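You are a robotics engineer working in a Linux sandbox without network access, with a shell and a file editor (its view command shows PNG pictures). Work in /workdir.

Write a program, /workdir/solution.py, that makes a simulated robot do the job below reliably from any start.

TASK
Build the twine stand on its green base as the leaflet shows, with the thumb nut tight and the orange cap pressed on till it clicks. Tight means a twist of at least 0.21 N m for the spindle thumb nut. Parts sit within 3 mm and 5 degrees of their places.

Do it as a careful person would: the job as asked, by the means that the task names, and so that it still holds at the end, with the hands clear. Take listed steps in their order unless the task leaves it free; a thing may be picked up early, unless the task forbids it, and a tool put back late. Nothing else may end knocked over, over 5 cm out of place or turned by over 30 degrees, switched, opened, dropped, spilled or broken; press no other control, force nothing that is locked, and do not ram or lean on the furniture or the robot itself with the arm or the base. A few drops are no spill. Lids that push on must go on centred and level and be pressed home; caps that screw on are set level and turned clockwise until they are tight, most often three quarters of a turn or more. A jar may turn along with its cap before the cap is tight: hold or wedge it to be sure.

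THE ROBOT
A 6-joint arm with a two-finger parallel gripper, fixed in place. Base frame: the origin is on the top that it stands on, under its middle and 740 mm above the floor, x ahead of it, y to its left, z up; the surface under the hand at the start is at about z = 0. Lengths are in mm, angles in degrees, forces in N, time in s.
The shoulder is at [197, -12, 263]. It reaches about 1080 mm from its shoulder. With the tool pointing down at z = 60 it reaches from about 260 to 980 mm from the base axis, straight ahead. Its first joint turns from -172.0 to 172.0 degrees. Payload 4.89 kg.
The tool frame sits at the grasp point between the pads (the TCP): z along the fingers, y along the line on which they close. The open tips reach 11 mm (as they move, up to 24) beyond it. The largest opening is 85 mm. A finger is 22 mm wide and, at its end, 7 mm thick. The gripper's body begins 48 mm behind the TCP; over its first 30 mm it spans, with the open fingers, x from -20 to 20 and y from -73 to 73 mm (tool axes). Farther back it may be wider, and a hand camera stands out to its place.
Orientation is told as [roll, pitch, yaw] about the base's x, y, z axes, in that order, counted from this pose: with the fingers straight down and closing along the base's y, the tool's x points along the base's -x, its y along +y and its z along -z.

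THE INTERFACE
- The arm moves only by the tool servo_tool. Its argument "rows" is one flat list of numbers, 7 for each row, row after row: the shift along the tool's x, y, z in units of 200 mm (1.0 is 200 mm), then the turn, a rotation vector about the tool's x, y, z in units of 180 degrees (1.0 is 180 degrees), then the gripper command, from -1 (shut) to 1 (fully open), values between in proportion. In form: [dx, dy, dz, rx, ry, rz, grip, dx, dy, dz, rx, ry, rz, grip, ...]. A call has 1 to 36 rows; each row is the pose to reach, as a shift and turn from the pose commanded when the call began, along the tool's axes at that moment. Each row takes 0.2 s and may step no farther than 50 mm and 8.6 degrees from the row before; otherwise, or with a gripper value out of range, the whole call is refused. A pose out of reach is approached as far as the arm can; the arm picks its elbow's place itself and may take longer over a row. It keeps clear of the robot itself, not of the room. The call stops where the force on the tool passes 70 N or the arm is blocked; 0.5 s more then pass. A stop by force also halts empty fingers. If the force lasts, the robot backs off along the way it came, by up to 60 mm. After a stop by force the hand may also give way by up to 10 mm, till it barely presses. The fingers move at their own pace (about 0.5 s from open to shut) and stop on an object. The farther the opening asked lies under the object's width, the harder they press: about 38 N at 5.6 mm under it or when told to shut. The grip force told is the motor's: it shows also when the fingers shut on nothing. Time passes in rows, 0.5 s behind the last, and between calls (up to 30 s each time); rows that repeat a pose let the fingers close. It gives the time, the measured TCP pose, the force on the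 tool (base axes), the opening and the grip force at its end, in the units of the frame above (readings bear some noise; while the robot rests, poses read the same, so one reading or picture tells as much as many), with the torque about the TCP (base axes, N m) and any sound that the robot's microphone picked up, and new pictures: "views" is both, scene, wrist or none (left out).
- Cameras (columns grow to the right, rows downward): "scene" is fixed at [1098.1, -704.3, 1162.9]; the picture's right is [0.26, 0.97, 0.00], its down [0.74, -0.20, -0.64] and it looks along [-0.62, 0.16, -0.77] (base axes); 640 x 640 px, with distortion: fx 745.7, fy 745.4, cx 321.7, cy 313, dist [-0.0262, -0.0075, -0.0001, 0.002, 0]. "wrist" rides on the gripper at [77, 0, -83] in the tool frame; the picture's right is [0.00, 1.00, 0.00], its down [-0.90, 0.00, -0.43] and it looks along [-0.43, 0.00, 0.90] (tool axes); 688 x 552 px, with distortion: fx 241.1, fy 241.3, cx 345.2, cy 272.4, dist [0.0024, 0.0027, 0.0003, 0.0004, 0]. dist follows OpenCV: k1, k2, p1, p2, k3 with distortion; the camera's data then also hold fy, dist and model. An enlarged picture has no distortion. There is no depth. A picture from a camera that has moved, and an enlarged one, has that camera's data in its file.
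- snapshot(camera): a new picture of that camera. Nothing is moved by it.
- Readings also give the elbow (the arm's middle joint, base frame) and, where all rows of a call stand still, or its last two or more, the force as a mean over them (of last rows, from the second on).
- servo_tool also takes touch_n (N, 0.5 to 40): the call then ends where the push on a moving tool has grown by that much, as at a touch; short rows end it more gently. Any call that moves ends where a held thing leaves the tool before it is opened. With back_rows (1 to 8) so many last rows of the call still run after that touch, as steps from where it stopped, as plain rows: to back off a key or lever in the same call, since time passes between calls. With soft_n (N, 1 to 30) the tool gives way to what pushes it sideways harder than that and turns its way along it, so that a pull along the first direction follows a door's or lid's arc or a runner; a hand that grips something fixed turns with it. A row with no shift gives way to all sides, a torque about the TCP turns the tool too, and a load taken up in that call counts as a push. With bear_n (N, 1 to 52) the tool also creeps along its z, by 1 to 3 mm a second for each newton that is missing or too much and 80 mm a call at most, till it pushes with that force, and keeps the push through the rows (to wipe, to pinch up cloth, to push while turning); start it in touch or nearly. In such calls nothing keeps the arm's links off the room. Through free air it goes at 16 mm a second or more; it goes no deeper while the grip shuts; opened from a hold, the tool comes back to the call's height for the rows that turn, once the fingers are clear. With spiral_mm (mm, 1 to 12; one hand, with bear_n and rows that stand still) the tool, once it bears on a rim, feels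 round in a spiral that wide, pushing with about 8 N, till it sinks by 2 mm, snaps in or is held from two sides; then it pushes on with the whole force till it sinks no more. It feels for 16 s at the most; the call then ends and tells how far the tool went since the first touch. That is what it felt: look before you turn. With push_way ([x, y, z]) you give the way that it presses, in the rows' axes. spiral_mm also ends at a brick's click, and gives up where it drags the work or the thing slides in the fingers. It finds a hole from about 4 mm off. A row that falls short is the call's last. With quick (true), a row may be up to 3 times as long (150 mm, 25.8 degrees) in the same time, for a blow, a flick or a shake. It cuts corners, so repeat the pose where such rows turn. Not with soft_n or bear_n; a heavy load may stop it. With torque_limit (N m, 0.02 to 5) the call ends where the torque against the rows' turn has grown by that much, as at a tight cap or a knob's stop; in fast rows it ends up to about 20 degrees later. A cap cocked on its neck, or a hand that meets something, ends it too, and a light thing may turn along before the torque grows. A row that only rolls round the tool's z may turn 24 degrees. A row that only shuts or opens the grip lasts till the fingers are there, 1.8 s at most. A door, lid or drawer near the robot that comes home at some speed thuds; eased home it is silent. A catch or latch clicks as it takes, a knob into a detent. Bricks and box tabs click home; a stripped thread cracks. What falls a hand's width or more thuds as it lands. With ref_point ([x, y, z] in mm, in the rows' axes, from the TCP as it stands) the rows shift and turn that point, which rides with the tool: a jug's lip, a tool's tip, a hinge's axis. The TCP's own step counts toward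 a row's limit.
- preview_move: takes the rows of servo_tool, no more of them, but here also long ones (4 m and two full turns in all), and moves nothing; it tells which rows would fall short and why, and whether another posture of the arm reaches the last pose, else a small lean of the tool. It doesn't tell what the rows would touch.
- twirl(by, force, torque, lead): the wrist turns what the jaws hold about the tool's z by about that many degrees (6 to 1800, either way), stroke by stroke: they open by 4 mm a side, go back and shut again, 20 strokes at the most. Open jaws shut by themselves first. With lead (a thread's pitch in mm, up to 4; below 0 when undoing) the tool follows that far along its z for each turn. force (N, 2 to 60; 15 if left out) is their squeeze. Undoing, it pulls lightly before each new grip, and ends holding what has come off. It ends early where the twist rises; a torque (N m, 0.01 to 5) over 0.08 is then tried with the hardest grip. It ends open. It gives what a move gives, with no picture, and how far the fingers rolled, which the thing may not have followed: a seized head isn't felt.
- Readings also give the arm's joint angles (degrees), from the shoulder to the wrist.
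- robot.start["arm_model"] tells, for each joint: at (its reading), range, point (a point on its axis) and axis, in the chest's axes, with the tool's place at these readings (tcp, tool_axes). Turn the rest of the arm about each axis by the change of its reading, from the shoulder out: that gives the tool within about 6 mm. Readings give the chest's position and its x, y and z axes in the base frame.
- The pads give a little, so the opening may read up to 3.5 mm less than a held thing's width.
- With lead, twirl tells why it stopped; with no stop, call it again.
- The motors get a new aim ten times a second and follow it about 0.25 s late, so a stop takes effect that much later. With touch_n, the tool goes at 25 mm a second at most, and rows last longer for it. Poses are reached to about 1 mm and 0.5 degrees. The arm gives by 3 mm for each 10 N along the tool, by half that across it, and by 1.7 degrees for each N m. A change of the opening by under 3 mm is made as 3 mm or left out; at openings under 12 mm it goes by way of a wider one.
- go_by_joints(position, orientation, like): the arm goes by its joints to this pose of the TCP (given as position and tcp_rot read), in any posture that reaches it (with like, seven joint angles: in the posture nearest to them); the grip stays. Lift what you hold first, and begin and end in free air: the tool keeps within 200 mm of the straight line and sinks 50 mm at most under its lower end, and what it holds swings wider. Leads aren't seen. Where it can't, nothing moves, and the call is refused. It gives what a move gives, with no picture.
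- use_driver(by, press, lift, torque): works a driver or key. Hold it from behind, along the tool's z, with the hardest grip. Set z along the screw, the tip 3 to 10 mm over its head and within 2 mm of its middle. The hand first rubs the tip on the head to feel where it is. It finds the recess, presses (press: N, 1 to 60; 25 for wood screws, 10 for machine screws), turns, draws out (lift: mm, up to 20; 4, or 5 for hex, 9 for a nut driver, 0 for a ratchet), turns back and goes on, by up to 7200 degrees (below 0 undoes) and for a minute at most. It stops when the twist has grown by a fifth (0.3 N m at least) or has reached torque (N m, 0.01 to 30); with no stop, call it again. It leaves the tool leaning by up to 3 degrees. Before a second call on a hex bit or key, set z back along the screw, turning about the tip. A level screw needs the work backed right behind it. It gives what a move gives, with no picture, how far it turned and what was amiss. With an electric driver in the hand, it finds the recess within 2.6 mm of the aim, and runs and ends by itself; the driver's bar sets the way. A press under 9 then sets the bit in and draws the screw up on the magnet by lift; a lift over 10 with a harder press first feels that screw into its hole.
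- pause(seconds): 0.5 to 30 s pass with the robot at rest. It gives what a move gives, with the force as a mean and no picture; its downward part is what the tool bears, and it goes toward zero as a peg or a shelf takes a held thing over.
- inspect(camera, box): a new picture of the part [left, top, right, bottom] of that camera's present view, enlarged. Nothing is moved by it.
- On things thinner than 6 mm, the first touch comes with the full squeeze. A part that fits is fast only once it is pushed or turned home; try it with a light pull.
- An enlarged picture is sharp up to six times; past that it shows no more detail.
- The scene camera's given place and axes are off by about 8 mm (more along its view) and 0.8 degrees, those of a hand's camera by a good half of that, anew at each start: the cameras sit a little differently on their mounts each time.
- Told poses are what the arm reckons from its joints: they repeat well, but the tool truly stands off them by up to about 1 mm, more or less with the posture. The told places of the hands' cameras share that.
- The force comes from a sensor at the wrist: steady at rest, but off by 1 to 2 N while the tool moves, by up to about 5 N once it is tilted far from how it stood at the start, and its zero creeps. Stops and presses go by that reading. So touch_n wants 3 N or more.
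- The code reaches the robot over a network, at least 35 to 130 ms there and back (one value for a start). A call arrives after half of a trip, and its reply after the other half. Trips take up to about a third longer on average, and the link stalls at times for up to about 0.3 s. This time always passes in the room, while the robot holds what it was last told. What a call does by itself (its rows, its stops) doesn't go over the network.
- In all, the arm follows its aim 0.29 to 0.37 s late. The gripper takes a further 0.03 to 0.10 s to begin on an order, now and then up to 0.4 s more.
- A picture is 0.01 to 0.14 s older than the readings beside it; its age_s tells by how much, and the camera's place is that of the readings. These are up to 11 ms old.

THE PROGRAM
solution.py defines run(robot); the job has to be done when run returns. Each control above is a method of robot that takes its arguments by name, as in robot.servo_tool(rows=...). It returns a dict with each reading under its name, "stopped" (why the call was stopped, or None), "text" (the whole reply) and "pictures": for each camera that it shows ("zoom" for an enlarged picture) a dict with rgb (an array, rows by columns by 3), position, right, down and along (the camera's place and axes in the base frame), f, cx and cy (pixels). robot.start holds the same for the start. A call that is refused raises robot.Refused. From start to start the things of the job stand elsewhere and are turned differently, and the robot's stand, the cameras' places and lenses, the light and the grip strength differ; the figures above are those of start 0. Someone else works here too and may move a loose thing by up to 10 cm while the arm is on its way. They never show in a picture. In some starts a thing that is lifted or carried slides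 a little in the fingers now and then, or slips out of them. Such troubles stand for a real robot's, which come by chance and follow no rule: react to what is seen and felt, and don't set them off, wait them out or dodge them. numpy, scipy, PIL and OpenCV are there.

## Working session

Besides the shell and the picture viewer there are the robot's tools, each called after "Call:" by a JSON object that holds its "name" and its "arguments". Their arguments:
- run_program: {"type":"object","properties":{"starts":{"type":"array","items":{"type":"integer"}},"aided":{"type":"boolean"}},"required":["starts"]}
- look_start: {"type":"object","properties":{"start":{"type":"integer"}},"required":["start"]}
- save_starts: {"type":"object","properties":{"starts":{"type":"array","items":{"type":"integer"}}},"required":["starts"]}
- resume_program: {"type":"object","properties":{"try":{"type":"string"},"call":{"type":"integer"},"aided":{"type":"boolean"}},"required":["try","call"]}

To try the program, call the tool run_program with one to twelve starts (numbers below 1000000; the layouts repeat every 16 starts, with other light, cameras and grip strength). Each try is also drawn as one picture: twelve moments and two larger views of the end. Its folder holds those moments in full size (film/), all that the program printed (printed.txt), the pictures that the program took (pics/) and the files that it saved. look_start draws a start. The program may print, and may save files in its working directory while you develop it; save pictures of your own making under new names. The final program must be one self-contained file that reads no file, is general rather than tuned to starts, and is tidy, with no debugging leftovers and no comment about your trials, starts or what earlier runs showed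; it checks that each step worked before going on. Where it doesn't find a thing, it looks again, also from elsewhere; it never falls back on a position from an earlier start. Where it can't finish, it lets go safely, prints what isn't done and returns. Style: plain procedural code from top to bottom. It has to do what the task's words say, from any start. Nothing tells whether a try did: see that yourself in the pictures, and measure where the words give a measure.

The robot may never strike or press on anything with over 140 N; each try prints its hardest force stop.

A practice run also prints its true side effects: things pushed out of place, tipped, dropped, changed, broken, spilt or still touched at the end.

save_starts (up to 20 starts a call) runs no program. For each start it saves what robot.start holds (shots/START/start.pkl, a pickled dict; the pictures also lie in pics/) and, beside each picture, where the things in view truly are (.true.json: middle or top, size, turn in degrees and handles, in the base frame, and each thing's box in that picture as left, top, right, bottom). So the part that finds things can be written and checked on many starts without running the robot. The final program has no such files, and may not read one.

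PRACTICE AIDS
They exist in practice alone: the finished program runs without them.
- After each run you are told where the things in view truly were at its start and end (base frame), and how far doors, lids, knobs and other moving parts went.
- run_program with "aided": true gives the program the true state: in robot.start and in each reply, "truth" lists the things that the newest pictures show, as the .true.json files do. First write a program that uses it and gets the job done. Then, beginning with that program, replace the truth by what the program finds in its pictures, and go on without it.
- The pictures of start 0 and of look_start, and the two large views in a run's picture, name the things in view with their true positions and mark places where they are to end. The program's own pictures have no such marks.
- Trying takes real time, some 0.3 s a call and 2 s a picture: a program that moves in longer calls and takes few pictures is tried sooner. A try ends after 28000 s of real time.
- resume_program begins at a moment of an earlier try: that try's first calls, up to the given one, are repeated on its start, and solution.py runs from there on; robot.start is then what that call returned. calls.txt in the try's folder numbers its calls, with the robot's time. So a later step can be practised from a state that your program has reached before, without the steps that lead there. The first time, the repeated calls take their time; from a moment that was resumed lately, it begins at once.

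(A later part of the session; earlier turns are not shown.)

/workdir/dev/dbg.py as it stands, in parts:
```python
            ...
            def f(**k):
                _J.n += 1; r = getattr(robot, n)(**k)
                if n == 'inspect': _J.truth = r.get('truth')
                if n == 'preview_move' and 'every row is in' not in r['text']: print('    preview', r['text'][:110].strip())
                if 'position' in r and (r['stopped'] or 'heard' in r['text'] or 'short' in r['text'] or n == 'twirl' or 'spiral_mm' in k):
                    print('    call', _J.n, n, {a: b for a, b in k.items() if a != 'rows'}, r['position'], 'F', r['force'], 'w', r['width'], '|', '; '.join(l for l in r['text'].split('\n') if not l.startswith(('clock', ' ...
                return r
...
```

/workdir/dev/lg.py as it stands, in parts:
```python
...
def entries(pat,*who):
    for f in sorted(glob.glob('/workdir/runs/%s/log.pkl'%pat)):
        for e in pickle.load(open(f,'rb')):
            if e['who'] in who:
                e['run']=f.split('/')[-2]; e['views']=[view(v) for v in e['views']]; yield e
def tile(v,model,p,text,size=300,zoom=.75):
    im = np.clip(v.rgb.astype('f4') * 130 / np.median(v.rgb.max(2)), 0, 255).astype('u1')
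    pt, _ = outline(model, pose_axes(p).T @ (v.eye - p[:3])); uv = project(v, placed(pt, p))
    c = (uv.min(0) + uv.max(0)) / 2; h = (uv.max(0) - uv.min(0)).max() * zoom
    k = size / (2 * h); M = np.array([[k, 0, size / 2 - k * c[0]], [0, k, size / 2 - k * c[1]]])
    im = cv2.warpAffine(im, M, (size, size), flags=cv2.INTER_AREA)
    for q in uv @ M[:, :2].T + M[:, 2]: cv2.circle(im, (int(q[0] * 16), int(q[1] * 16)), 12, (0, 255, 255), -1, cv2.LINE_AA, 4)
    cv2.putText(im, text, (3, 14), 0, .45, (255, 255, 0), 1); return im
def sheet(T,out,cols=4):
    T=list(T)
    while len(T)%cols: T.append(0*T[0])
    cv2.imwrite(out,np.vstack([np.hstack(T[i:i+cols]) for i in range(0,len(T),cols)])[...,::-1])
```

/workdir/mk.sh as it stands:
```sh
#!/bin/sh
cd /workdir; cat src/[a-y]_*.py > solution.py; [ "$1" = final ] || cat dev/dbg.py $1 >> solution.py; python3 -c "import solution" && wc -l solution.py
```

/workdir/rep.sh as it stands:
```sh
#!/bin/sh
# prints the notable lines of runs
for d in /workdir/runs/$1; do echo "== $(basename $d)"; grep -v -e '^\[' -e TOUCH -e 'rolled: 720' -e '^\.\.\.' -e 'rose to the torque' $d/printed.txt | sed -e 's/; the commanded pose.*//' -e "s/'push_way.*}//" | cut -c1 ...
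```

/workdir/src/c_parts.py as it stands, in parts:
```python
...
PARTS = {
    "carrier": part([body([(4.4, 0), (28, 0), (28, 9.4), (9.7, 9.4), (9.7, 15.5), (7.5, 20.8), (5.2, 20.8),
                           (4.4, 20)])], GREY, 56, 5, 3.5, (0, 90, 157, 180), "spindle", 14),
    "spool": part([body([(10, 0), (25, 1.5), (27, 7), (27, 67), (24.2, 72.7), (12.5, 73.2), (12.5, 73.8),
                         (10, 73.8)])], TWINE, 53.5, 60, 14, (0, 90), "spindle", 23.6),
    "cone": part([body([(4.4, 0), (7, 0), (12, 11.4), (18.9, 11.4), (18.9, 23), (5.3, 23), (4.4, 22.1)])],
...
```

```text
truly, at the start (base frame, mm): spool carrier middle [876.0, -190.0, 11.0], turned -118.0 degrees; twine spool middle [644.0, -66.0, 37.0], turned 88.0 degrees; centring cone middle [485.0, -111.0, 12.0], turned -89.0 degrees; square guide post middle [729.0, -325.0, 61.0], turned -179.0 degrees; guide pulley middle [509.0, -275.0, 7.0], turned -72.0 degrees; drag weight middle [458.0, -185.0, 6.0], turned 97.0 degrees; spindle thumb nut middle [511.0, -14.0, 8.0], turned -19.0 degrees; post cap middle [654.0, -262.0, 9.0], turned -7.0 degrees; battery leaflet middle [145.0, -527.0, 133.0], turned 180.0 degrees; large round battery middle [317.0, -338.0, 31.0], turned -180.0 degrees; battery case lid middle [145.0, -343.0, 43.0], turned 180.0 degrees; large round battery middle [317.0, -263.0, 31.0], turned 155.0 degrees; medium round battery middle [383.0, -298.0, 25.0], turned -130.0 degrees; medium round battery middle [383.0, -223.0, 25.0], turned -155.0 degrees; large round battery middle [317.0, -188.0, 31.0], turned 130.0 degrees; twine stand leaflet middle [603.0, -483.0, 133.0], turned -179.0 degrees
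truly, at the end (base frame, mm): spool carrier middle [705.0, -188.0, 24.0], turned 34.0 degrees; twine spool middle [705.0, -188.0, 61.0], turned 26.0 degrees; centring cone middle [705.0, -188.0, 98.0], turned -7.0 degrees; square guide post middle [603.0, -188.0, 69.0], turned -180.0 degrees; guide pulley middle [603.0, -188.0, 96.0], turned 0.0 degrees; drag weight middle [603.0, -189.0, 109.0], turned 155.0 degrees; spindle thumb nut middle [705.0, -188.0, 118.0], turned 172.0 degrees; post cap middle [603.0, -188.0, 125.0], turned -112.0 degrees; drilled beech block middle [679.0, -326.0, 13.0], turned -179.0 degrees; medium round battery middle [383.0, -223.0, 25.0], turned -155.0 degrees; medium round battery middle [383.0, -298.0, 25.0], turned -130.0 degrees; twine stand leaflet middle [603.0, -483.0, 133.0], turned -179.0 degrees; large round battery middle [317.0, -188.0, 31.0], turned 130.0 degrees; large round battery middle [317.0, -263.0, 31.0], turned 155.0 degrees; large round battery middle [317.0, -338.0, 31.0], turned -180.0 degrees
...............................................................................................................................................................................................................................................................................................................................................................................................................................................................................................................................................................................................................................................................................................................................................................................................................................................................................................................................................................................................................................................................................................................................................................................................................................................................................................................................................................................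..................................................................................................................................................................................................................................................................................................................................................................................................................................................................................................................................................................................................................................................................................................................................................................................................................................................................................................................................................................................................................................................................................................................................................................................................
cpu 132 calls 439

start 14: the program ran to its end; ended at 896 s after 465 calls; force stops 0; side effects: none; picture: runs/019_start14/film.png
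truly, at the start (base frame, mm): spool carrier middle [917.0, -279.0, 11.0], turned -27.0 degrees; twine spool middle [897.0, -107.0, 37.0], turned -159.0 degrees; centring cone middle [677.0, -91.0, 12.0], turned 63.0 degrees; square guide post middle [817.0, -341.0, 61.0], turned 157.0 degrees; guide pulley middle [588.0, -48.0, 7.0], turned 169.0 degrees; drag weight middle [491.0, -241.0, 6.0], turned 61.0 degrees; spindle thumb nut middle [513.0, -36.0, 8.0], turned -108.0 degrees; post cap middle [650.0, -344.0, 9.0], turned -123.0 degrees; medium round battery middle [382.0, -223.0, 25.0], turned -155.0 degrees; large round battery middle [316.0, -188.0, 31.0], turned 130.0 degrees; medium round battery middle [382.0, -298.0, 25.0], turned -130.0 degrees; large round battery middle [316.0, -263.0, 31.0], turned 155.0 degrees; large round battery middle [316.0, -338.0, 31.0], turned -180.0 degrees
truly, at the end (base frame, mm): spool carrier middle [704.0, -187.0, 24.0], turned -42.0 degrees; twine spool middle [704.0, -186.0, 61.0], turned 138.0 degrees; centring cone middle [704.0, -187.0, 98.0], turned 0.0 degrees; square guide post middle [602.0, -188.0, 69.0], turned 90.0 degrees; guide pulley middle [602.0, -188.0, 96.0], turned 102.0 degrees; drag weight middle [602.0, -188.0, 109.0], turned 91.0 degrees; spindle thumb nut middle [704.0, -188.0, 118.0], turned 140.0 degrees; post cap middle [602.0, -188.0, 124.0], turned -122.0 degrees; medium round battery middle [382.0, -223.0, 25.0], turned -155.0 degrees; drilled beech block middle [771.0, -321.0, 13.0], turned 157.0 degrees; medium round battery middle [382.0, -298.0, 25.0], turned -130.0 degrees; large round battery middle [316.0, -188.0, 31.0], turned 130.0 degrees; twine stand leaflet middle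 [668.0, -506.0, 133.0], turned 180.0 degrees; large round battery middle [316.0, -263.0, 31.0], turned 155.0 degrees; large round battery middle [316.0, -338.0, 31.0], turned -180.0 degrees
.................................................................................................................................................................................................................................................................................................................................................................................................................................................................................................................................................................................................................................................................................................................................................................................................................................................................................................................................................................................................................................................................................................................................................................................................................................................................................................................................................................................................................................................................................................................................................................................................................................................................................................................................................................................................................................................................................................................................................................................................................................................................................................................................................................................................................................................................................................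................................................................................................................................................................................................................................................................................
cpu 144 calls 465

start 15: the program ran to its end; ended at 861 s after 410 calls; force stops 0; side effects: none; picture: runs/019_start15/film.png
truly, at the start (base frame, mm): spool carrier middle [617.0, -14.0, 11.0], turned 34.0 degrees; twine spool middle [761.0, -263.0, 37.0], turned -66.0 degrees; centring cone middle [379.0, -105.0, 12.0], turned 176.0 degrees; square guide post middle [585.0, -322.0, 61.0], turned 179.0 degrees; guide pulley middle [673.0, -295.0, 7.0], turned -58.0 degrees; drag weight middle [495.0, -70.0, 6.0], turned -105.0 degrees; spindle thumb nut middle [339.0, -398.0, 8.0], turned -159.0 degrees; post cap middle [720.0, -100.0, 9.0], turned -15.0 degrees
truly, at the end (base frame, mm): spool carrier middle [654.0, -188.0, 25.0], turned -42.0 degrees; twine spool middle [654.0, -188.0, 61.0], turned -142.0 degrees; centring cone middle [654.0, -188.0, 99.0], turned -124.0 degrees; square guide post middle [551.0, -187.0, 69.0], turned -180.0 degrees; guide pulley middle [551.0, -187.0, 96.0], turned 31.0 degrees; drag weight middle [551.0, -187.0, 109.0], turned -165.0 degrees; spindle thumb nut middle [653.0, -187.0, 118.0], turned 34.0 degrees; post cap middle [551.0, -187.0, 124.0], turned -74.0 degrees; drilled beech block middle [535.0, -321.0, 13.0], turned 179.0 degrees; medium round battery middle [331.0, -222.0, 25.0], turned -155.0 degrees; medium round battery middle [331.0, -297.0, 25.0], turned -130.0 degrees; twine stand leaflet middle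 [652.0, -472.0, 133.0], turned -180.0 degrees; large round battery middle [265.0, -187.0, 31.0], turned 130.0 degrees; large round battery middle [265.0, -262.0, 31.0], turned 155.0 degrees; large round battery middle [265.0, -337.0, 31.0], turned -180.0 degrees
........................................................................................................................................................................................................................................................................................................................................................................................................................................................................................................................................................................................................................................................................................................................................................................................................................................................................................................................................................................................................................................................................................................................................................................................................................................................................................................................................................................................................................................................................................................................................................................................................................................................................................................................................................................................................................................................................................................................................................................................................................................................................................................................................................................................................................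.........................................................................................................................................................................................................................................................................................................................................................
cpu 122 calls 410

start 3: the program ran to its end; ended at 765 s after 392 calls; force stops 0; side effects: none; picture: runs/019_start3/film.png
truly, at the start (base frame, mm): spool carrier middle [781.0, 10.0, 11.0], turned 67.0 degrees; twine spool middle [688.0, -34.0, 37.0], turned 146.0 degrees; centring cone middle [924.0, -302.0, 12.0], turned -25.0 degrees; square guide post middle [686.0, -293.0, 61.0], turned 173.0 degrees; guide pulley middle [413.0, -430.0, 7.0], turned -86.0 degrees; drag weight middle [783.0, -338.0, 6.0], turned 127.0 degrees; spindle thumb nut middle [451.0, -174.0, 8.0], turned 16.0 degrees; post cap middle [455.0, -245.0, 9.0], turned 142.0 degrees; large round battery middle [316.0, -338.0, 31.0], turned -180.0 degrees; medium round battery middle [382.0, -298.0, 25.0], turned -130.0 degrees; large round battery middle [316.0, -263.0, 31.0], turned 155.0 degrees; battery leaflet middle [144.0, -527.0, 133.0], turned -180.0 degrees; medium round battery middle [382.0, -223.0, 25.0], turned -155.0 degrees; battery case lid middle [144.0, -343.0, 43.0], turned -180.0 degrees; large round battery middle [316.0, -188.0, 31.0], turned 130.0 degrees; twine stand leaflet middle [714.0, -484.0, 133.0], turned 179.0 degrees
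truly, at the end (base frame, mm): spool carrier middle [705.0, -187.0, 24.0], turned -11.0 degrees; twine spool middle [704.0, -187.0, 61.0], turned 71.0 degrees; centring cone middle [704.0, -187.0, 98.0], turned -43.0 degrees; square guide post middle [602.0, -188.0, 69.0], turned -180.0 degrees; guide pulley middle [602.0, -188.0, 96.0], turned -58.0 degrees; drag weight middle [602.0, -188.0, 109.0], turned 95.0 degrees; spindle thumb nut middle [704.0, -188.0, 118.0], turned -21.0 degrees; post cap middle [602.0, -188.0, 124.0], turned 173.0 degrees; drilled beech block middle [636.0, -287.0, 13.0], turned 173.0 degrees; medium round battery middle [382.0, -223.0, 25.0], turned -155.0 degrees; medium round battery middle [382.0, -298.0, 25.0], turned -130.0 degrees; twine stand leaflet middle [714.0, -484.0, 133.0], turned 179.0 degrees; large round battery middle [316.0, -188.0, 31.0], turned 130.0 degrees; large round battery middle [316.0, -263.0, 31.0], turned 155.0 degrees; large round battery middle [316.0, -338.0, 31.0], turned -180.0 degrees
...............................................................................................................................................................................................................................................................................................................................................................................................................................................................................................................................................................................................................................................................................................................................................................................................................................................................................................................................................................................................................................................................................................................................................................................................................................................................................................................................................................................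..................................................................................................................................................................................................................................................................................................................................................................................................................................................................................................................................................................................................................................................................................................................................................................................................................................................................................................................................................................................................................................................................................................................................................................................................
cpu 119 calls 392
```

```bash
cd /workdir && ./rep.sh '019_*' 150 22; grep -n "TRY cap" runs/019_start5/printed.txt
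```

```text
== 019_start1
    call 188 servo_tool {} [618.2, -101.5, 62.5] F [0.1, -1.2, 0.6] w 0.0 | stopped in row 6: the held thing left the tool
the nut slipped out of the fingers
the nut is no longer where it was
the post slipped out of the fingers
    call 321 servo_tool {'bear_n': 5, 'spiral_mm': 4,  [577.3, -187.2, 123.8] F [-4.9, 0.1, 5.8] w 12.0 | the tool went since the first touch: [1.1, 0
    call 332 servo_tool {'bear_n': 5, 'spiral_mm': 6,  [575.3, -182.5, 124.7] F [-6.3, -3.7, 5.5] w 12.0 | the tool went since the first touch: [-1.4,
the arm was held up on its way
    call 337 servo_tool {} [607.1, 9.0, 132.5] F [-2.8, -0.9, 1.6] w 0.0 | heard: thud; stopped in row 8: the held thing left the tool
the post slipped out of the fingers
    call 365 servo_tool {'bear_n': 5, 'spiral_mm': 4,  [603.7, -167.7, 88.0] F [-1.9, -0.5, -1.8] w 12.0 | the tool went since the first touch: [0.9, 
    call 435 servo_tool {} [788.4, -190.7, 174.9] F [-0.8, -0.8, 1.4] w 0.0 | heard: thud; stopped in row 7: the held thing left the tool
the weight slipped out of the fingers
    call 459 servo_tool {} [824.6, -218.0, 175.3] F [-0.5, -1.1, 1.4] w 0.0 | heard: thud; stopped in row 6: the held thing left the tool
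the weight slipped out of the fingers
    call 545 servo_tool {} [602.7, -187.5, 157.2] F [-0.7, -0.8, 10.8] w 0.0 | heard: snap
The twine stand is built.
cpu 168 calls 557
== 019_start14
    call 117 servo_tool {} [770.0, -159.3, 215.5] F [0.1, 0.4, -0.5] w 0.0 | heard: thud; stopped in row 12: the held thing left the tool
the spool slipped out of the fingers
    call 138 servo_tool {} [803.1, -146.1, 100.9] F [-0.2, 0.0, 0.0] w 0.0 | stopped in row 6: the held thing left the tool
the spool slipped out of the fingers
    call 326 servo_tool {} [601.2, -186.9, 164.9] F [-0.1, 0.8, 0.1] w 0.0 | heard: thud; stopped in row 9: the held thing left the tool
the pulley slipped out of the fingers
    call 453 servo_tool {} [602.6, -187.4, 156.6] F [-0.2, 0.4, 10.0] w 0.0 | heard: snap
The twine stand is built.
cpu 144 calls 465
== 019_start15
the nut is no longer where it was
    call 232 twirl {'by': 45, 'lead': 1.25, 'torque': 0.3} [654.0, -188.4, 137.9] F [0.3, -0.2, 0.1] w 43.9 | fingers rolled: 45.0; strokes: 1
    call 399 servo_tool {} [552.2, -187.8, 156.6] F [-0.4, -0.4, 11.7] w 0.0 | heard: snap
The twine stand is built.
cpu 122 calls 410
== 019_start2
    call 214 twirl {'by': 45, 'lead': 1.25, 'torque': 0.3} [604.8, -238.6, 140.4] F [0.1, -0.1, 0.5] w 44.0 | fingers rolled: 45.0; strokes: 2
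    call 379 servo_tool {} [503.6, -237.9, 157.0] F [0.8, -0.5, 13.2] w 0.0 | heard: snap
The twine stand is built.
cpu 118 calls 390
== 019_start3
    call 380 servo_tool {} [602.7, -187.8, 157.1] F [0.6, 0.9, 10.6] w 0.0 | heard: snap
The twine stand is built.
cpu 119 calls 392
== 019_start4
    call 360 servo_tool {'bear_n': 5, 'spiral_mm': 4,  [222.5, -491.7, 143.5] F [0.3, 0.6, 1.8] w 21.7 | the tool went since the first touch: [1.4, -3
    call 379 servo_tool {} [223.9, -489.1, 157.2] F [0.1, 0.1, 10.1] w 0.0 | heard: snap
The twine stand is built.
cpu 115 calls 391
== 019_start5
    call 86 servo_tool {'touch_n': 8, 'soft_n': 2} [705.9, -188.8, 121.8] F [0.1, 0.0, -0.8] w 8.0 | stopped in row 13: the held thing left the tool
the carrier slipped out of the fingers
    call 87 servo_tool {} [705.8, -188.7, 122.3] F [0.0, -0.8, -5.2] w 8.0 | stops so far: 1, the hardest at 70 N; stopped in row 3: the force on the 
    call 89 servo_tool {} [704.6, -187.4, 133.4] F [-0.5, -0.2, -6.5] w 7.0 | stops so far: 2, the hardest at 70 N; stopped in row 4: the force on the
the arm was held up on its way
    call 90 servo_tool {} [703.3, -186.5, 140.3] F [0.3, 0.1, -6.2] w 7.0 | stops so far: 3, the hardest at 70 N; stopped in row 4: the force on the t
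    call 92 servo_tool {} [705.0, -187.8, 175.8] F [0.1, -0.3, -0.2] w 0.0 | stops so far: 3, the hardest at 70 N; stopped in row 4: the held thing le
the arm was held up on its way
    call 196 servo_tool {} [515.8, -290.7, 173.7] F [0.1, 0.2, 0.0] w 0.0 | stops so far: 3, the hardest at 70 N; stopped in row 4: the held thing lef
the nut slipped out of the fingers
the cap slipped out of the fingers
    call 388 servo_tool {} [602.1, -187.8, 175.2] F [0.0, -0.1, -0.2] w 60.2 | heard: thud; stops so far: 3, the hardest at 70 N
    preview would fall short: row 16, 17, 18, 19, 20 (row 16: joint 6 at its end (1 is at the shoulder); short by 2.0 mm a
the fingers met something beside the cap
    preview would fall short: row 16, 17, 18, 19, 20 (row 16: joint 6 at its end (1 is at the shoulder); short by 2.0 mm a
the fingers met something beside the cap
    preview would fall short: row 16, 17, 18, 19, 20 (row 16: joint 6 at its end (1 is at the shoulder); short by 2.0 mm a
    preview would fall short: row 16, 17, 18, 19, 20 (row 16: joint 6 at its end (1 is at the shoulder); short by 2.0 mm a
the fingers met something beside the cap
    preview would fall short: row 16, 17, 18, 19, 20 (row 16: joint 6 at its end (1 is at the shoulder); short by 2.0 mm a
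    preview would fall short: row 16, 17, 18, 19, 20 (row 16: joint 6 at its end (1 is at the shoulder); short by 2.0 mm a
the fingers met something beside the cap
== 019_start6
    call 159 servo_tool {'bear_n': 5, 'spiral_mm': 4,  [694.0, -187.3, 120.8] F [1.3, 0.1, 1.5] w 36.8 | the tool went since the first touch: [0.1, 0.
    call 192 servo_tool {} [663.9, -65.0, 175.0] F [0.2, 0.0, 0.8] w 0.0 | stopped in row 5: the held thing left the tool
the nut slipped out of the fingers
    preview would fall short: row 25, 26 (row 25: joint 6 at its end (1 is at the shoulder); short by 2.0 mm and 31.0 degr
    call 427 servo_tool {} [602.9, -188.4, 156.6] F [-0.2, -0.1, 10.7] w 0.0 | heard: snap
The twine stand is built.
cpu 134 calls 439
== 019_start8
    call 81 servo_tool {} [706.5, -187.6, 174.8] F [0.4, 0.6, 0.4] w 0.0 | heard: thud; stopped in row 12: the held thing left the tool
the carrier slipped out of the fingers
    preview would fall short: row 13, 14, 15, 16, 17, 18, 19 (row 13: joint 6 at its end (1 is at the shoulder); short by
    call 247 twirl {'by': 45, 'lead': 1.25, 'torque': 0.3} [705.1, -188.3, 139.2] F [0.3, 0.1, 0.5] w 45.1 | fingers rolled: 45.0; strokes: 1
the weight is no longer where it was
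    call 412 servo_tool {} [602.3, -187.9, 142.8] F [-0.1, -0.1, 1.1] w 33.9 | heard: snap
The twine stand is built.
cpu 132 calls 439
130:[362 711s] TRY cap
139:[385 742s] TRY cap
148:[412 778s] TRY cap
155:[433 808s] TRY cap
163:[455 839s] TRY cap
171:[477 869s] TRY cap
178:[498 900s] TRY cap
185:[519 930s] TRY cap
193:[541 960s] TRY cap
200:[562 991s] TRY cap
207:[583 1021s] TRY cap
215:[605 1052s] TRY cap
```

```bash
cd /workdir && sed -n '130,165p' runs/019_start5/printed.txt | cut -c1-260; echo; grep -n -A14 "TRY cap" runs/019_start8/printed.txt | cut -c1-220
```

```text
[362 711s] TRY cap
[374 723s]   resting cap [ 934.13 -180.63    7.5     0.      0.      0.  ] m 0.65 | true-est [-0.1 -0.4  0.5] tilt 0
[374 723s]   grasp cap 336 (np.float64(0.0), array([ 934.13, -180.63,   26.15,    0.  ,    0.  ,    0.  ]), array([  0.  ,   0.  , -18.65,   0.  ,   0.  ,   0.  ]), 38)
[377 730s]   fit pick_up cap d [ 0.34 -0.17  0.    0.    0.    0.  ] m 0.65 | true-est [-0.5 -0.2  0.5] tilt 0
[382 736s]   fit check_grip cap d [ 0.12  0.2  -0.    0.    0.    0.  ] m 0.71 | true-est [-0.6 -0.9  0.2] tilt 0
[382 736s]   fit check_grip cap d [0.   0.19 0.08 0.   0.   0.  ] m 0.70 | true-est [-0.5 -0.9  0.1] tilt 0
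[382 736s]   fit check_grip cap d [ 0.    0.16  0.03  0.   -3.4   0.  ] m 0.70 | true-est [-0.4 -0.9  0.2] tilt 0
[382 736s]   fit check_grip cap d [ 0.88  0.18 -1.03  0.   -0.57  0.  ] m 0.74 | true-est [-1.4 -0.9  1.2] tilt 0
the cap slipped out of the fingers
[385 742s] TRY cap
    call 388 servo_tool {} [602.1, -187.8, 175.2] F [0.0, -0.1, -0.2] w 60.2 | heard: thud; stops so far: 3, the hardest at 70 N
[392 749s]   fit height_in_place cap d [  0.67  -0.9  -12.22   0.     0.     0.  ] m 0.34 | true-est [ 62.7   1.6 -89.8] tilt 180
[404 763s]   resting cap [ 666.36 -187.     24.      0.    180.      0.  ] m 0.73 | true-est [-0.4 -0.   0. ] tilt 180
[404 763s]   grasp cap 164 (np.float64(1343.6183291127697), array([ 660.03, -176.04,   39.39,  120.  ,   60.  ,   -0.  ]), array([  7.  ,   0.  , -18.65,   0.  , 120.  ,   0.  ]), 38)
    preview would fall short: row 16, 17, 18, 19, 20 (row 16: joint 6 at its end (1 is at the shoulder); short by 2.0 mm a
[408 770s]   fit pick_up cap d [ 0.18 -0.46  0.    0.    0.    0.  ] m 0.66 | true-est [-0.5  0.5  0. ] tilt 180
    call 410 servo_tool {'touch_n': 6} [651.9, -211.9, 48.6] F [-1.4, 0.2, -1.5] w 29.1 | stops so far: 3, the hardest at 70 N; stopped in row 5: TOUCH
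the fingers met something beside the cap
[412 778s] TRY cap
[425 793s]   resting cap [ 666.43 -187.19   24.      0.    180.      0.  ] m 0.74 | true-est [-0.4  0.2  0. ] tilt 180
[425 793s]   grasp cap 164 (np.float64(1343.2976896249952), array([ 660.1 , -176.23,   39.39,  120.  ,   60.  ,   -0.  ]), array([  7.  ,   0.  , -18.65,   0.  , 120.  ,   0.  ]), 38)
    preview would fall short: row 16, 17, 18, 19, 20 (row 16: joint 6 at its end (1 is at the shoulder); short by 2.0 mm a
[429 801s]   fit pick_up cap d [-0.01 -0.3   0.    0.    0.    0.  ] m 0.66 | true-est [-0.4  0.5  0. ] tilt 180
    call 431 servo_tool {'touch_n': 6} [652.5, -212.6, 48.2] F [-1.0, 0.2, -1.4] w 29.1 | stops so far: 3, the hardest at 70 N; stopped in row 5: TOUCH
the fingers met something beside the cap
[433 808s] TRY cap
[446 824s]   resting cap [ 666.33 -186.97   24.      0.    180.      0.  ] m 0.73 | true-est [-0.3 -0.   0. ] tilt 180
[446 824s]   grasp cap 164 (np.float64(1342.5035311412187), array([ 660.01, -176.01,   39.39,  120.  ,   60.  ,   -0.  ]), array([  7.  ,   0.  , -18.65,   0.  , 120.  ,   0.  ]), 38)
    preview would fall short: row 16, 17, 18, 19, 20 (row 16: joint 6 at its end (1 is at the shoulder); short by 2.0 mm a
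    preview would fall short: row 16, 17, 18, 19, 20 (row 16: joint 6 at its end (1 is at the shoulder); short by 2.0 mm a
[451 832s]   fit pick_up cap d [ 0.27 -0.11  0.    0.    0.    0.  ] m 0.65 | true-est [-0.6  0.1  0. ] tilt 180
    call 453 servo_tool {'touch_n': 6} [652.3, -212.1, 48.4] F [-0.8, 0.2, -1.2] w 29.1 | stops so far: 3, the hardest at 70 N; stopped in row 5: TOUCH
the fingers met something beside the cap
[455 839s] TRY cap
[468 854s]   resting cap [ 666.23 -186.86   24.      0.    180.      0.  ] m 0.74 | true-est [-0.2 -0.1  0. ] tilt 180
[468 854s]   grasp cap 164 (np.float64(1337.514455383342), array([ 659.9 , -175.91,   39.39,  120.  ,   60.  ,   -0.  ]), array([  7.  ,   0.  , -18.65,   0.  , 120.  ,   0.  ]), 38)

132:[383 761s] TRY cap
133-[395 776s]   resting cap [ 654.16 -261.35    7.5     0.      0.      0.  ] m 0.72 | true-est [-0.2 -0.7  0.5] tilt 0
134-[395 776s]   grasp cap 556 (np.float64(0.0), array([ 654.16, -261.35,   26.15,   75.  ,    0.  ,    0.  ]), array([  0.  ,   0.  , -18.65,   0.  ,   0.  ,   0.  ]), 38)
135-[398 786s]   fit pick_up cap d [-0.    0.19  0.    0.    0.    0.  ] m 0.72 | true-est [-0.2 -0.8  0.5] tilt 0
136-[403 792s]   fit check_grip cap d [ 0.18  0.13 -0.    0.    0.    0.  ] m 0.73 | true-est [-0.7 -0.   0.6] tilt 0
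137-[403 792s]   fit check_grip cap d [0.   0.13 0.24 0.   0.   0.  ] m 0.73 | true-est [-0.5 -0.1  0.4] tilt 0
138-[403 792s]   fit check_grip cap d [ 0.    0.16  0.17  0.   -1.69  0.  ] m 0.73 | true-est [-0.5 -0.1  0.4] tilt 0
139-[403 792s]   fit check_grip cap d [ 0.06  0.14  0.17  0.   -3.26  0.  ] m 0.72 | true-est [-0.5 -0.1  0.4] tilt 0
140-[406 798s]   fit check_grip cap d [-0.34  0.34  0.    0.    0.    0.  ] m 0.71 | true-est [-0.4 -0.2  0.3] tilt 0
141-[406 798s]   fit check_grip cap d [-0.    0.38 -0.45  0.    0.    0.  ] m 0.72 | true-est [-0.7 -0.2  0.7] tilt 0
142-[406 798s]   fit check_grip cap d [-0.    0.39 -0.44  0.   -2.68  0.  ] m 0.71 | true-est [-0.7 -0.2  0.7] tilt 0
143-[406 798s]   fit check_grip cap d [-0.5   0.37  0.16  0.   -3.48  0.  ] m 0.72 | true-est [-0.1 -0.2  0.1] tilt 0
144-[411 806s]   let go cap [ 602.94 -188.22  115.91] F [0.  0.  1.6] gf 20.8
145-    call 412 servo_tool {} [602.3, -187.9, 142.8] F [-0.1, -0.1, 1.1] w 33.9 | heard: snap
146-[420 816s]   fit height_in_place cap d [-0.14  0.23 -0.05 -0.    0.    0.  ] m 0.77 | true-est [-0.4 -0.1  0.1] tilt 0
```

```bash
cd /workdir && sed -n '/TRY post/,/TRY pulley/p' runs/019_start1/printed.txt | cut -c1-300
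```

```text
[260 598s] TRY post
[272 612s]   resting post [ 714.75 -327.93   70.     -0.64   -0.1    -0.32] m 0.58 | true-est [-0.8 -0.  -0. ] tilt 0
[272 612s]   grasp post 96 (np.float64(0.2719926039444289), array([ 714.73, -327.86,   82.26,  -90.64,   -0.32,    0.1 ]), array([  0.  ,   0.  , -12.26,   0.  ,   0.  ,   0.  ]), 28)
[275 620s]   fit pick_up post d [-0.34  0.09  0.   -0.    0.    0.  ] m 0.59 | true-est [-0.4 -0.1 -0. ] tilt 0
[280 627s]   fit check_grip post d [ 1.   -0.2   0.    0.   -0.14  0.  ] m 0.72 | true-est [-1.3  0.3 -0.5] tilt 0
[280 627s]   fit check_grip post d [ 0.   -0.11  0.54  0.    0.    0.  ] m 0.72 | true-est [-0.2  0.2 -1. ] tilt 0
[280 627s]   fit check_grip post d [ 0.   -0.19  1.    0.   -1.14  0.  ] m 0.72 | true-est [-0.4  0.3 -1.5] tilt 0
[280 627s]   fit check_grip post d [ 0.54 -0.16  0.51  0.   -1.16  0.  ] m 0.71 | true-est [-1.   0.3 -1. ] tilt 0
the post slipped out of the fingers
[283 633s] TRY post
[290 640s]   fit height_in_place post d [-0.61  1.62  2.02  0.   -4.49 -3.07] m 0.27 | true-est [-146.5   -2.   -65.1] tilt 90
[302 656s]   resting post [ 470.15 -144.91    6.     72.83   89.74    1.17] m 0.58 | true-est [-11.3 -34.6   0. ] tilt 90
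[302 656s]   grasp post 32 (np.float64(73.76684052659832), array([ 473.43, -135.  ,   26.48,   71.66,   44.74,    0.01]), array([  7.  ,   0.  , -21.89,   0.  ,  45.  ,   0.  ]), 28)
[305 665s]   fit pick_up post d [-0.24 -0.39  0.    0.   -0.   -0.  ] m 0.55 | true-est [-11.1 -34.2   0. ] tilt 90
[310 672s]   fit check_grip post d [-0.1   0.32 -0.    0.   -0.85  0.  ] m 0.47 | true-est [-25.6  -0.2 -25.2] tilt 90
[310 672s]   fit check_grip post d [ 0.    0.2  -2.32  0.    0.    0.  ] m 0.49 | true-est [-25.6  -0.  -22.9] tilt 90
[310 672s]   fit check_grip post d [  0.     0.12 -18.13   0.   -10.65   0.  ] m 0.38 | true-est [-26.9   0.   -6. ] tilt 90
[310 672s]   fit check_grip post d [-14.77   0.1   -8.55   0.   -42.22   0.  ] m 0.44 | true-est [-16.8   0.1 -14.1] tilt 90
[313 679s]   fit check_grip post d [1.3  0.01 0.   0.   3.5  0.  ] m 0.44 | true-est [-26.2   0.3 -26.2] tilt 179
[313 679s]   fit check_grip post d [ 0.   -0.03 -3.87  0.   -0.    0.  ] m 0.43 | true-est [-25.3   0.3 -21.9] tilt 179
[313 679s]   fit check_grip post d [ 0.   -0.33 -3.22  0.   -0.91  0.  ] m 0.43 | true-est [-25.4   0.6 -22.4] tilt 179
[313 679s]   fit check_grip post d [-2.49 -0.26 -0.13  0.   -6.43  0.  ] m 0.43 | true-est [-23.5   0.6 -25. ] tilt 179
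[315 681s]   fit check_grip post d [-0.68 -0.26  0.    0.    1.31  0.  ] m 0.38 | true-est [-26.9  -0.4 -25.1] tilt 179
[315 681s]   fit check_grip post d [ 0.   -0.02 -5.57  0.    0.    0.  ] m 0.45 | true-est [-27.7  -0.6 -19.4] tilt 179
[315 681s]   fit check_grip post d [  0.    -0.09  -3.75   0.   -10.3    0.  ] m 0.40 | true-est [-28.9  -0.6 -20.1] tilt 179
[315 681s]   fit check_grip post d [-4.34 -0.05  0.16  0.   -6.34  0.  ] m 0.45 | true-est [-24.1  -0.6 -24.4] tilt 179
[317 682s]   fit check_grip post d [ 0.04 -0.37 -0.    0.    0.82  0.  ] m 0.42 | true-est [-27.3   0.2 -19.6] tilt 179
[317 682s]   fit check_grip post d [ 0.   -0.31 -0.05  0.    0.    0.  ] m 0.42 | true-est [-27.4   0.2 -19.5] tilt 179
[317 682s]   fit check_grip post d [  0.    -0.16   1.48   0.   -10.93   0.  ] m 0.40 | true-est [-28.7   0.  -19.8] tilt 179
[317 682s]   fit check_grip post d [-5.58 -0.    6.97  0.   -7.88  0.  ] m 0.42 | true-est [-22.7  -0.1 -25.6] tilt 179
    call 319 servo_tool {'touch_n': 5} [576.2, -187.2, 124.2] F [-2.4, -0.5, 2.2] w 12.0 | stopped in row 2: TOUCH
    call 320 servo_tool {'touch_n': 5} [576.4, -187.1, 124.3] F [-1.1, -0.1, 1.9] w 12.0 | stopped in row 4: TOUCH
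    call 321 servo_tool {'bear_n': 5, 'spiral_mm': 4, 'push_way': [0.7443115462311543, -0.0011655871027339742, 0.6678315383041554]} [577.3, -187.2, 123.8] F [-4.9, 0.1, 5.8] w 12.0 | the tool went since the first touch: [1.1, 0.0, -0.1]
[324 707s]   fit check_grip post d [ 0.32 -0.19  0.    0.   -1.46  0.  ] m 0.42 | true-est [-26.1  -0.4 -20.9] tilt 176
[324 707s]   fit check_grip post d [ 0.   -0.7   0.39  0.   -0.    0.  ] m 0.39 | true-est [-25.7   0.1 -21.5] tilt 176
[324 707s]   fit check_grip post d [ 0.   -0.64  0.94  0.   -7.86  0.  ] m 0.38 | true-est [-26.5   0.  -21.2] tilt 176
[324 707s]   fit check_grip post d [-0.5  -0.17  1.51  0.   -8.73  0.  ] m 0.39 | true-est [-26.1  -0.5 -21.6] tilt 176
[326 709s]   fit check_grip post d [-0.14 -0.7   0.    0.   -1.61  0.  ] m 0.41 | true-est [-26.1   0.  -20.3] tilt 178
[326 709s]   fit check_grip post d [ 0.   -0.44  0.12  0.    0.    0.  ] m 0.43 | true-est [-26.1  -0.2 -20.6] tilt 178
[326 709s]   fit check_grip post d [  0.    -0.42   2.46   0.   -10.21   0.  ] m 0.40 | true-est [-27.3  -0.3 -21.9] tilt 178
[326 709s]   fit check_grip post d [-3.67 -0.51  5.01  0.   -6.65  0.  ] m 0.43 | true-est [-23.2  -0.2 -24.8] tilt 178
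[328 711s]   fit check_grip post d [ 0.19 -0.29  0.    0.   -0.27  0.  ] m 0.43 | true-est [-26.6  -0.1 -19.8] tilt 179
[328 711s]   fit check_grip post d [ 0.   -0.4   0.32  0.    0.    0.  ] m 0.43 | true-est [-26.4   0.1 -20.2] tilt 179
[328 711s]   fit check_grip post d [ 0.   -0.27  0.41  0.   -0.86  0.  ] m 0.43 | true-est [-26.5  -0.1 -20.2] tilt 179
[328 711s]   fit check_grip post d [-5.68 -0.38  6.86  0.   -6.81  0.  ] m 0.41 | true-est [-21.5   0.  -26. ] tilt 179
    call 330 servo_tool {'touch_n': 5} [577.3, -187.4, 124.8] F [-1.8, -0.4, 0.0] w 12.0 | stopped in row 3: TOUCH
    call 331 servo_tool {'touch_n': 5} [576.9, -187.1, 124.7] F [-2.4, -0.7, 1.6] w 12.0 | stopped in row 4: TOUCH
    call 332 servo_tool {'bear_n': 5, 'spiral_mm': 6, 'push_way': [0.7095707365365209, 0.004919234834604347, 0.7046170385249431]} [575.3, -182.5, 124.7] F [-6.3, -3.7, 5.5] w 12.0 | the tool went since the first touch: [-1.4, 4.7, -0.2]
the arm was held up on its way
    call 337 servo_tool {} [607.1, 9.0, 132.5] F [-2.8, -0.9, 1.6] w 0.0 | heard: thud; stopped in row 8: the held thing left the tool; the commanded pose is now the measured one
the post slipped out of the fingers
[337 741s] TRY post
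[350 757s]   resting post [577.94  38.97   6.   264.74  88.97   0.99] m 0.78 | true-est [ 0.1 -0.9  0.2] tilt 90
[350 757s]   grasp post 32 (np.float64(73.3444813446197), array([576.83,  28.88,  26.6 , -96.23,  43.97,   0.02]), array([  7.  ,   0.  , -21.87,   0.  ,  45.  ,   0.  ]), 28)
[353 766s]   fit pick_up post d [ 0.58 -0.4   0.    0.   -0.    0.  ] m 0.76 | true-est [-0.5 -0.5  0.2] tilt 90
[358 772s]   fit check_grip post d [ 0.49  0.22 -0.    0.    1.    0.  ] m 0.60 | true-est [-0.8 -1.1 -0.2] tilt 90
[358 772s]   fit check_grip post d [0.   0.24 0.43 0.   0.   0.  ] m 0.60 | true-est [-0.4 -1.1 -0.5] tilt 90
[358 772s]   fit check_grip post d [ 0.    0.36  0.57  0.   -0.97  0.  ] m 0.59 | true-est [-0.5 -1.2 -0.5] tilt 90
[358 772s]   fit check_grip post d [-0.52  0.17  0.94  0.   -0.91  0.  ] m 0.59 | true-est [-0.  -1.  -0.9] tilt 90
[361 778s]   fit check_grip post d [-0.35 -0.06  0.    0.   -0.33  0.  ] m 0.68 | true-est [-0.2  0.4  0.7] tilt 1
[361 778s]   fit check_grip post d [ 0.    0.45 -1.08  0.    0.    0.  ] m 0.61 | true-est [-0.5 -0.1  1.7] tilt 1
[361 778s]   fit check_grip post d [ 0.   -0.17  5.66  0.   15.9   0.  ] m 0.62 | true-est [ 0.9  0.6 -7. ] tilt 1
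[361 778s]   fit check_grip post d [ 1.48 -0.12  3.3   0.   11.86  0.  ] m 0.67 | true-est [-0.9  0.5 -4.1] tilt 1
    call 364 servo_tool {'touch_n': 5} [602.2, -166.8, 107.7] F [-0.7, -1.5, -2.5] w 12.0 | stopped in row 7: TOUCH
    call 365 servo_tool {'bear_n': 5, 'spiral_mm': 4, 'push_way': [0.7229671459095681, 0.0012058166695526062, 0.6908813588030385]} [603.7, -167.7, 88.0] F [-1.9, -0.5, -1.8] w 12.0 | the tool went since the first touch: [0.9, -1.1, -20.0]; stopped in row 2: it sank and bears again, or is held from t
[367 794s]   let go post [ 602.29 -187.76   13.59] F [-1.7 -1.2 -1.8] gf 42.8
[376 806s]   fit height_in_place post d [-0.42 -0.08 -0.76  0.    0.57  0.06] m 0.58 | true-est [ 0.1 -0.8  0.8] tilt 0
[376 806s] TRY pulley
```

```bash
cd /workdir && ls runs/019_start5 | head; sed -n '378,392p' runs/019_start5/calls.txt | cut -c1-400; echo; sed -n '277,290p' runs/019_start1/calls.txt | cut -c1-300; ls runs/019_start5/pics | tail -400 | head -20
```

```text
calls.txt
film
film.png
fits.png
log.pkl
pics
printed.txt
solution.py
states.pkl
378 731.0 s servo_tool
379 732.9 s servo_tool
380 734.0 s servo_tool
381 736.0 s servo_tool
382 736.0 s inspect
383 736.9 s preview_move
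384 740.3 s servo_tool
385 741.8 s servo_tool
386 742.0 s preview_move
387 743.5 s servo_tool
388 745.3 s servo_tool
389 745.4 s inspect
390 745.5 s preview_move
391 749.3 s servo_tool
392 749.3 s inspect

277 623.9 s servo_tool
278 625.1 s servo_tool
279 627.1 s servo_tool
280 627.2 s inspect
281 628.5 s preview_move
282 631.3 s servo_tool
283 633.1 s servo_tool
284 633.3 s preview_move
285 634.9 s servo_tool
286 636.3 s servo_tool
287 636.4 s inspect
288 636.6 s preview_move
289 640.4 s servo_tool
290 640.5 s inspect
000_scene.json
000_scene.png
000_wrist.json
000_wrist.png
004_wrist.json
004_wrist.png
006_zoom.json
006_zoom.png
010_wrist.json
010_wrist.png
013_wrist.json
013_wrist.png
017_wrist.json
017_wrist.png
020_wrist.json
020_wrist.png
024_wrist.json
024_wrist.png
027_wrist.json
027_wrist.png
```

```bash
cd /workdir && ls runs/019_start5/pics | grep -e '^38' -e '^39' -e '^40' | grep png; python3 - <<'E'
exec(open('/workdir/dev/lg.py').read())
T=[]
for e in entries('019_start5','rest'):
    if e['n']==404:
        for v in e['views']: T+=[tile(v,PARTS['cap'].model,e['out'][0],'cap',480,2.5)]
for e in entries('019_start1','rest'):
    if e['n'] in (302,350):
        print(e['pose'],e['truth'])
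        for v in e['views']: T+=[tile(v,PARTS['post'].model,e['out'][0],'post %d'%e['n'],480,1.0)]
sheet(T,'pics/s.png',3)
E
```

```text
382_zoom.png
387_zoom.png
390_zoom.png
402_zoom.png
405_zoom.png
408_wrist.png
[ 486.34 -147.48    0.      0.      0.      0.  ] {'name': 'square guide post', 'centre': [456.0, -188.0, 6.0], 'size': [12.0, 12.0, 110.0], 'yaw': -18.0, 'tilt': 90, 'foot_top_z': [0.0, 12.0]}
[576.7   48.96   0.    84.     0.     0.  ] {'name': 'square guide post', 'centre': [579.0, 47.0, 6.0], 'size': [12.0, 12.0, 110.0], 'yaw': -6.0, 'tilt': 90, 'foot_top_z': [0.0, 12.0]}
```

View /workdir/pics/s.png

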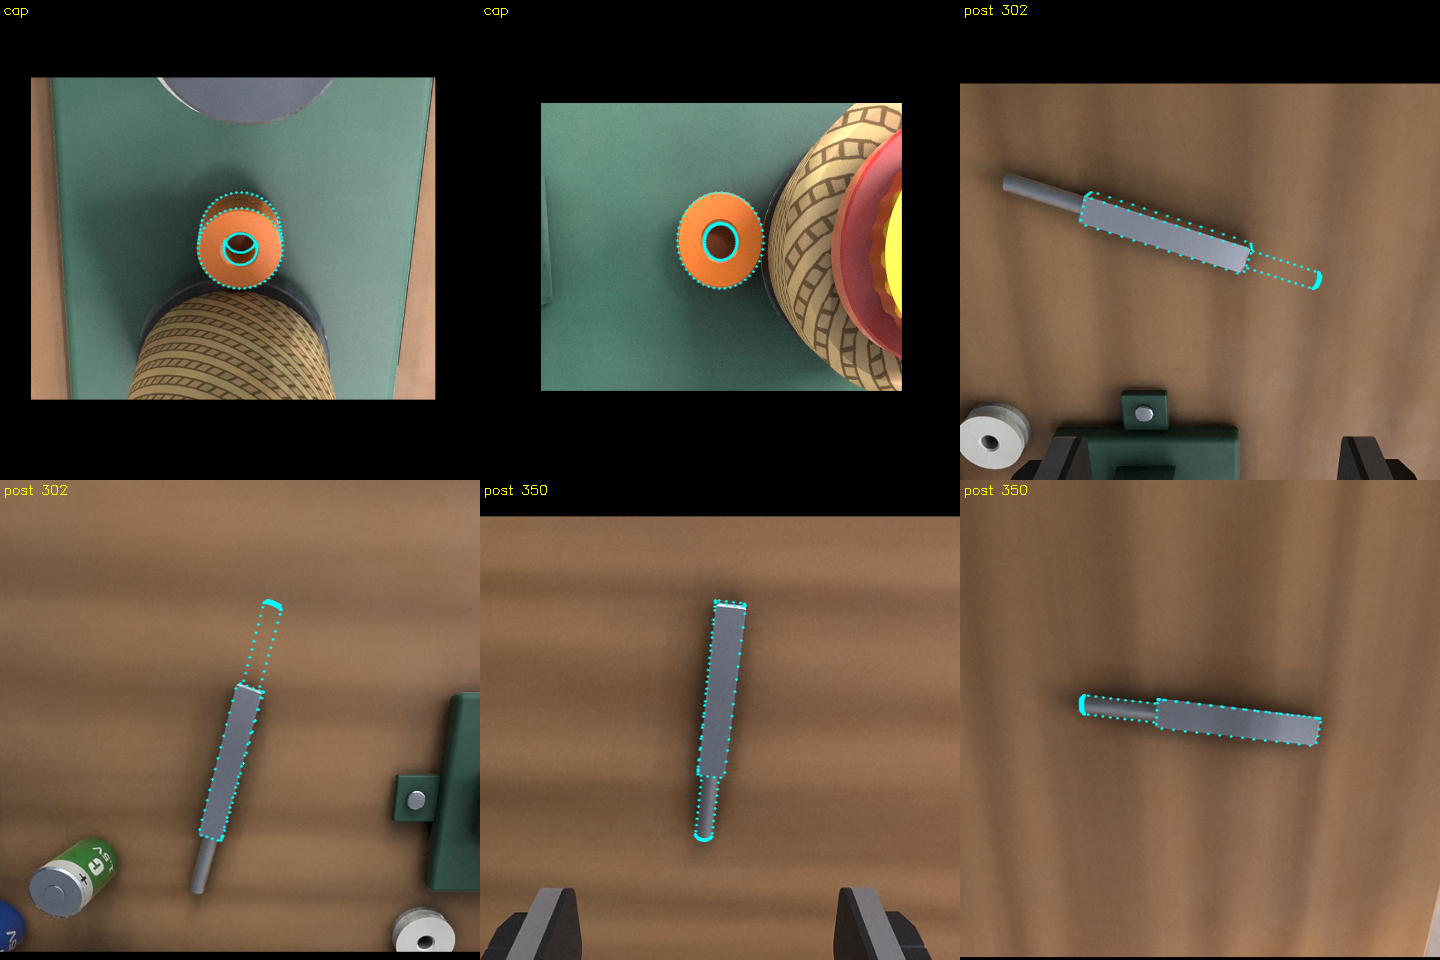

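```bash
cd /workdir && python3 - <<'E'
import cv2,numpy as np,json
a=[cv2.resize(cv2.imread('runs/019_start5/pics/%s_zoom.png'%n),(480,385)) for n in ('382','387','390')]
cv2.imwrite('pics/s.png',np.hstack(a))
for n in ('382','387','390'): print(open('runs/019_start5/pics/%s_zoom.json'%n).read()[:300].replace('\n',' '))
E
ls runs/019_start5/pics | grep -e '^3[5-9]' | grep png | tr '\n' ' '
```

```text
{"position": [549.2, -168.9, 138.4], "right": [0.9645, -0.2641, 0.0023], "down": [-0.2393, -0.8706, 0.4298], "along": [-0.1115, -0.4151, -0.9029], "f": 986.8, "cx": 357.0, "cy": 214.3, "age_s": 0.019}
{"position": [547.9, -168.9, 142.3], "right": [0.9664, -0.2572, -0.0013], "down": [-0.231, -0.8703, 0.4349], "along": [-0.113, -0.42, -0.9005], "f": 1236.2, "cx": 355.4, "cy": 58.3, "age_s": 0.044}
{"position": [535.6, -148.9, 247.1], "right": [0.4965, 0.868, -0.001], "down": [0.7836, -0.4478, 0.4306], "along": [0.3733, -0.2146, -0.9025], "f": 1225.0, "cx": 355.3, "cy": 57.8, "age_s": 0.029}
352_zoom.png 363_zoom.png 366_zoom.png 369_wrist.png 372_wrist.png 376_zoom.png 379_zoom.png 382_zoom.png 387_zoom.png 390_zoom.png 
```

View /workdir/pics/s.png

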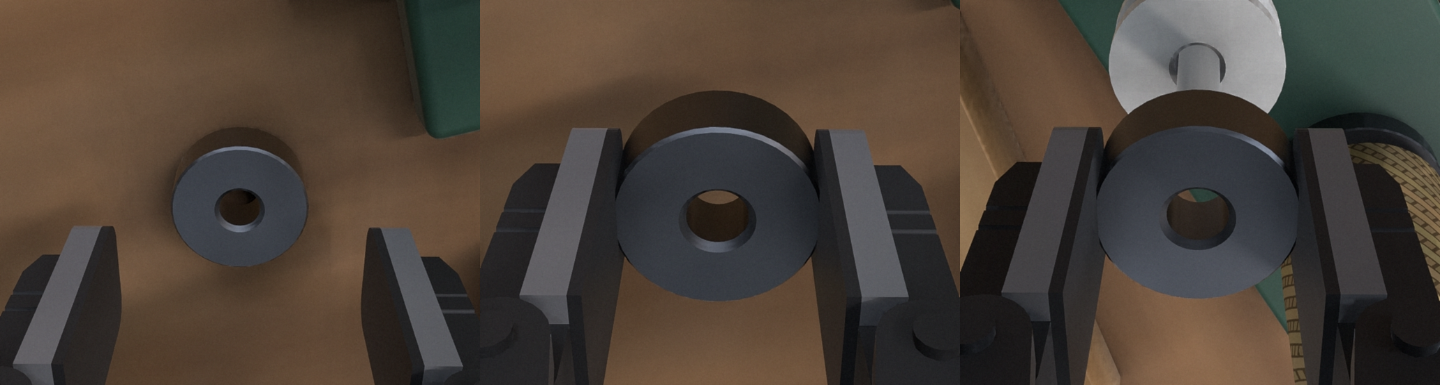

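```bash
cd /workdir && ls runs/019_start5/pics | grep -e '^4[0-5]' | grep png | tr '\n' ' '; python3 - <<'E'
import cv2,numpy as np,glob
F=[f for f in sorted(glob.glob('runs/019_start5/pics/4[1-4]*.png'))][2:10]
a=[cv2.putText(cv2.resize(cv2.imread(f),(400,320)),f[-14:],(5,20),0,.6,(0,255,255),1) for f in F]
cv2.imwrite('pics/s.png',np.vstack([np.hstack(a[:4]),np.hstack(a[4:8])]))
E
```

```text
402_zoom.png 405_zoom.png 408_wrist.png 411_wrist.png 414_zoom.png 417_zoom.png 420_zoom.png 425_zoom.png 433_zoom.png 436_zoom.png 439_wrist.png 442_wrist.png 445_zoom.png 448_zoom.png 452_zoom.png 
```

View /workdir/pics/s.png

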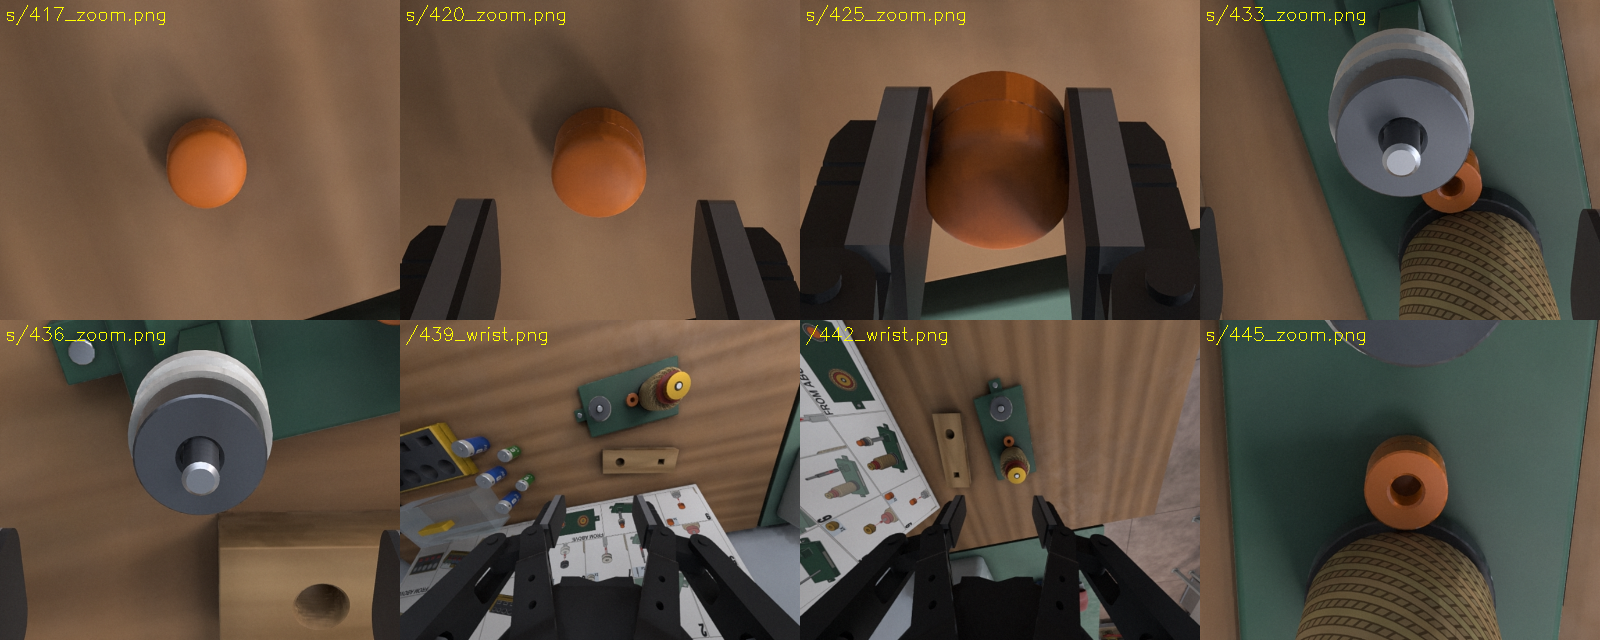

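```bash
cd /workdir && cat > dev/x3.py <<'E'
def run(robot):
    print(robot.start['text'])
    r = robot.inspect(camera='wrist', box=[270, 230, 420, 350]); print([t for t in r['truth'] if 'cap' in t['name']] if isinstance(r['truth'], list) else [t for t in r['truth']['things'] if 'cap' in t['name']])
    print(robot.pause(seconds=2)['text'])
E
./mk.sh dev/x3.py
```

```text
1166 solution.py
```

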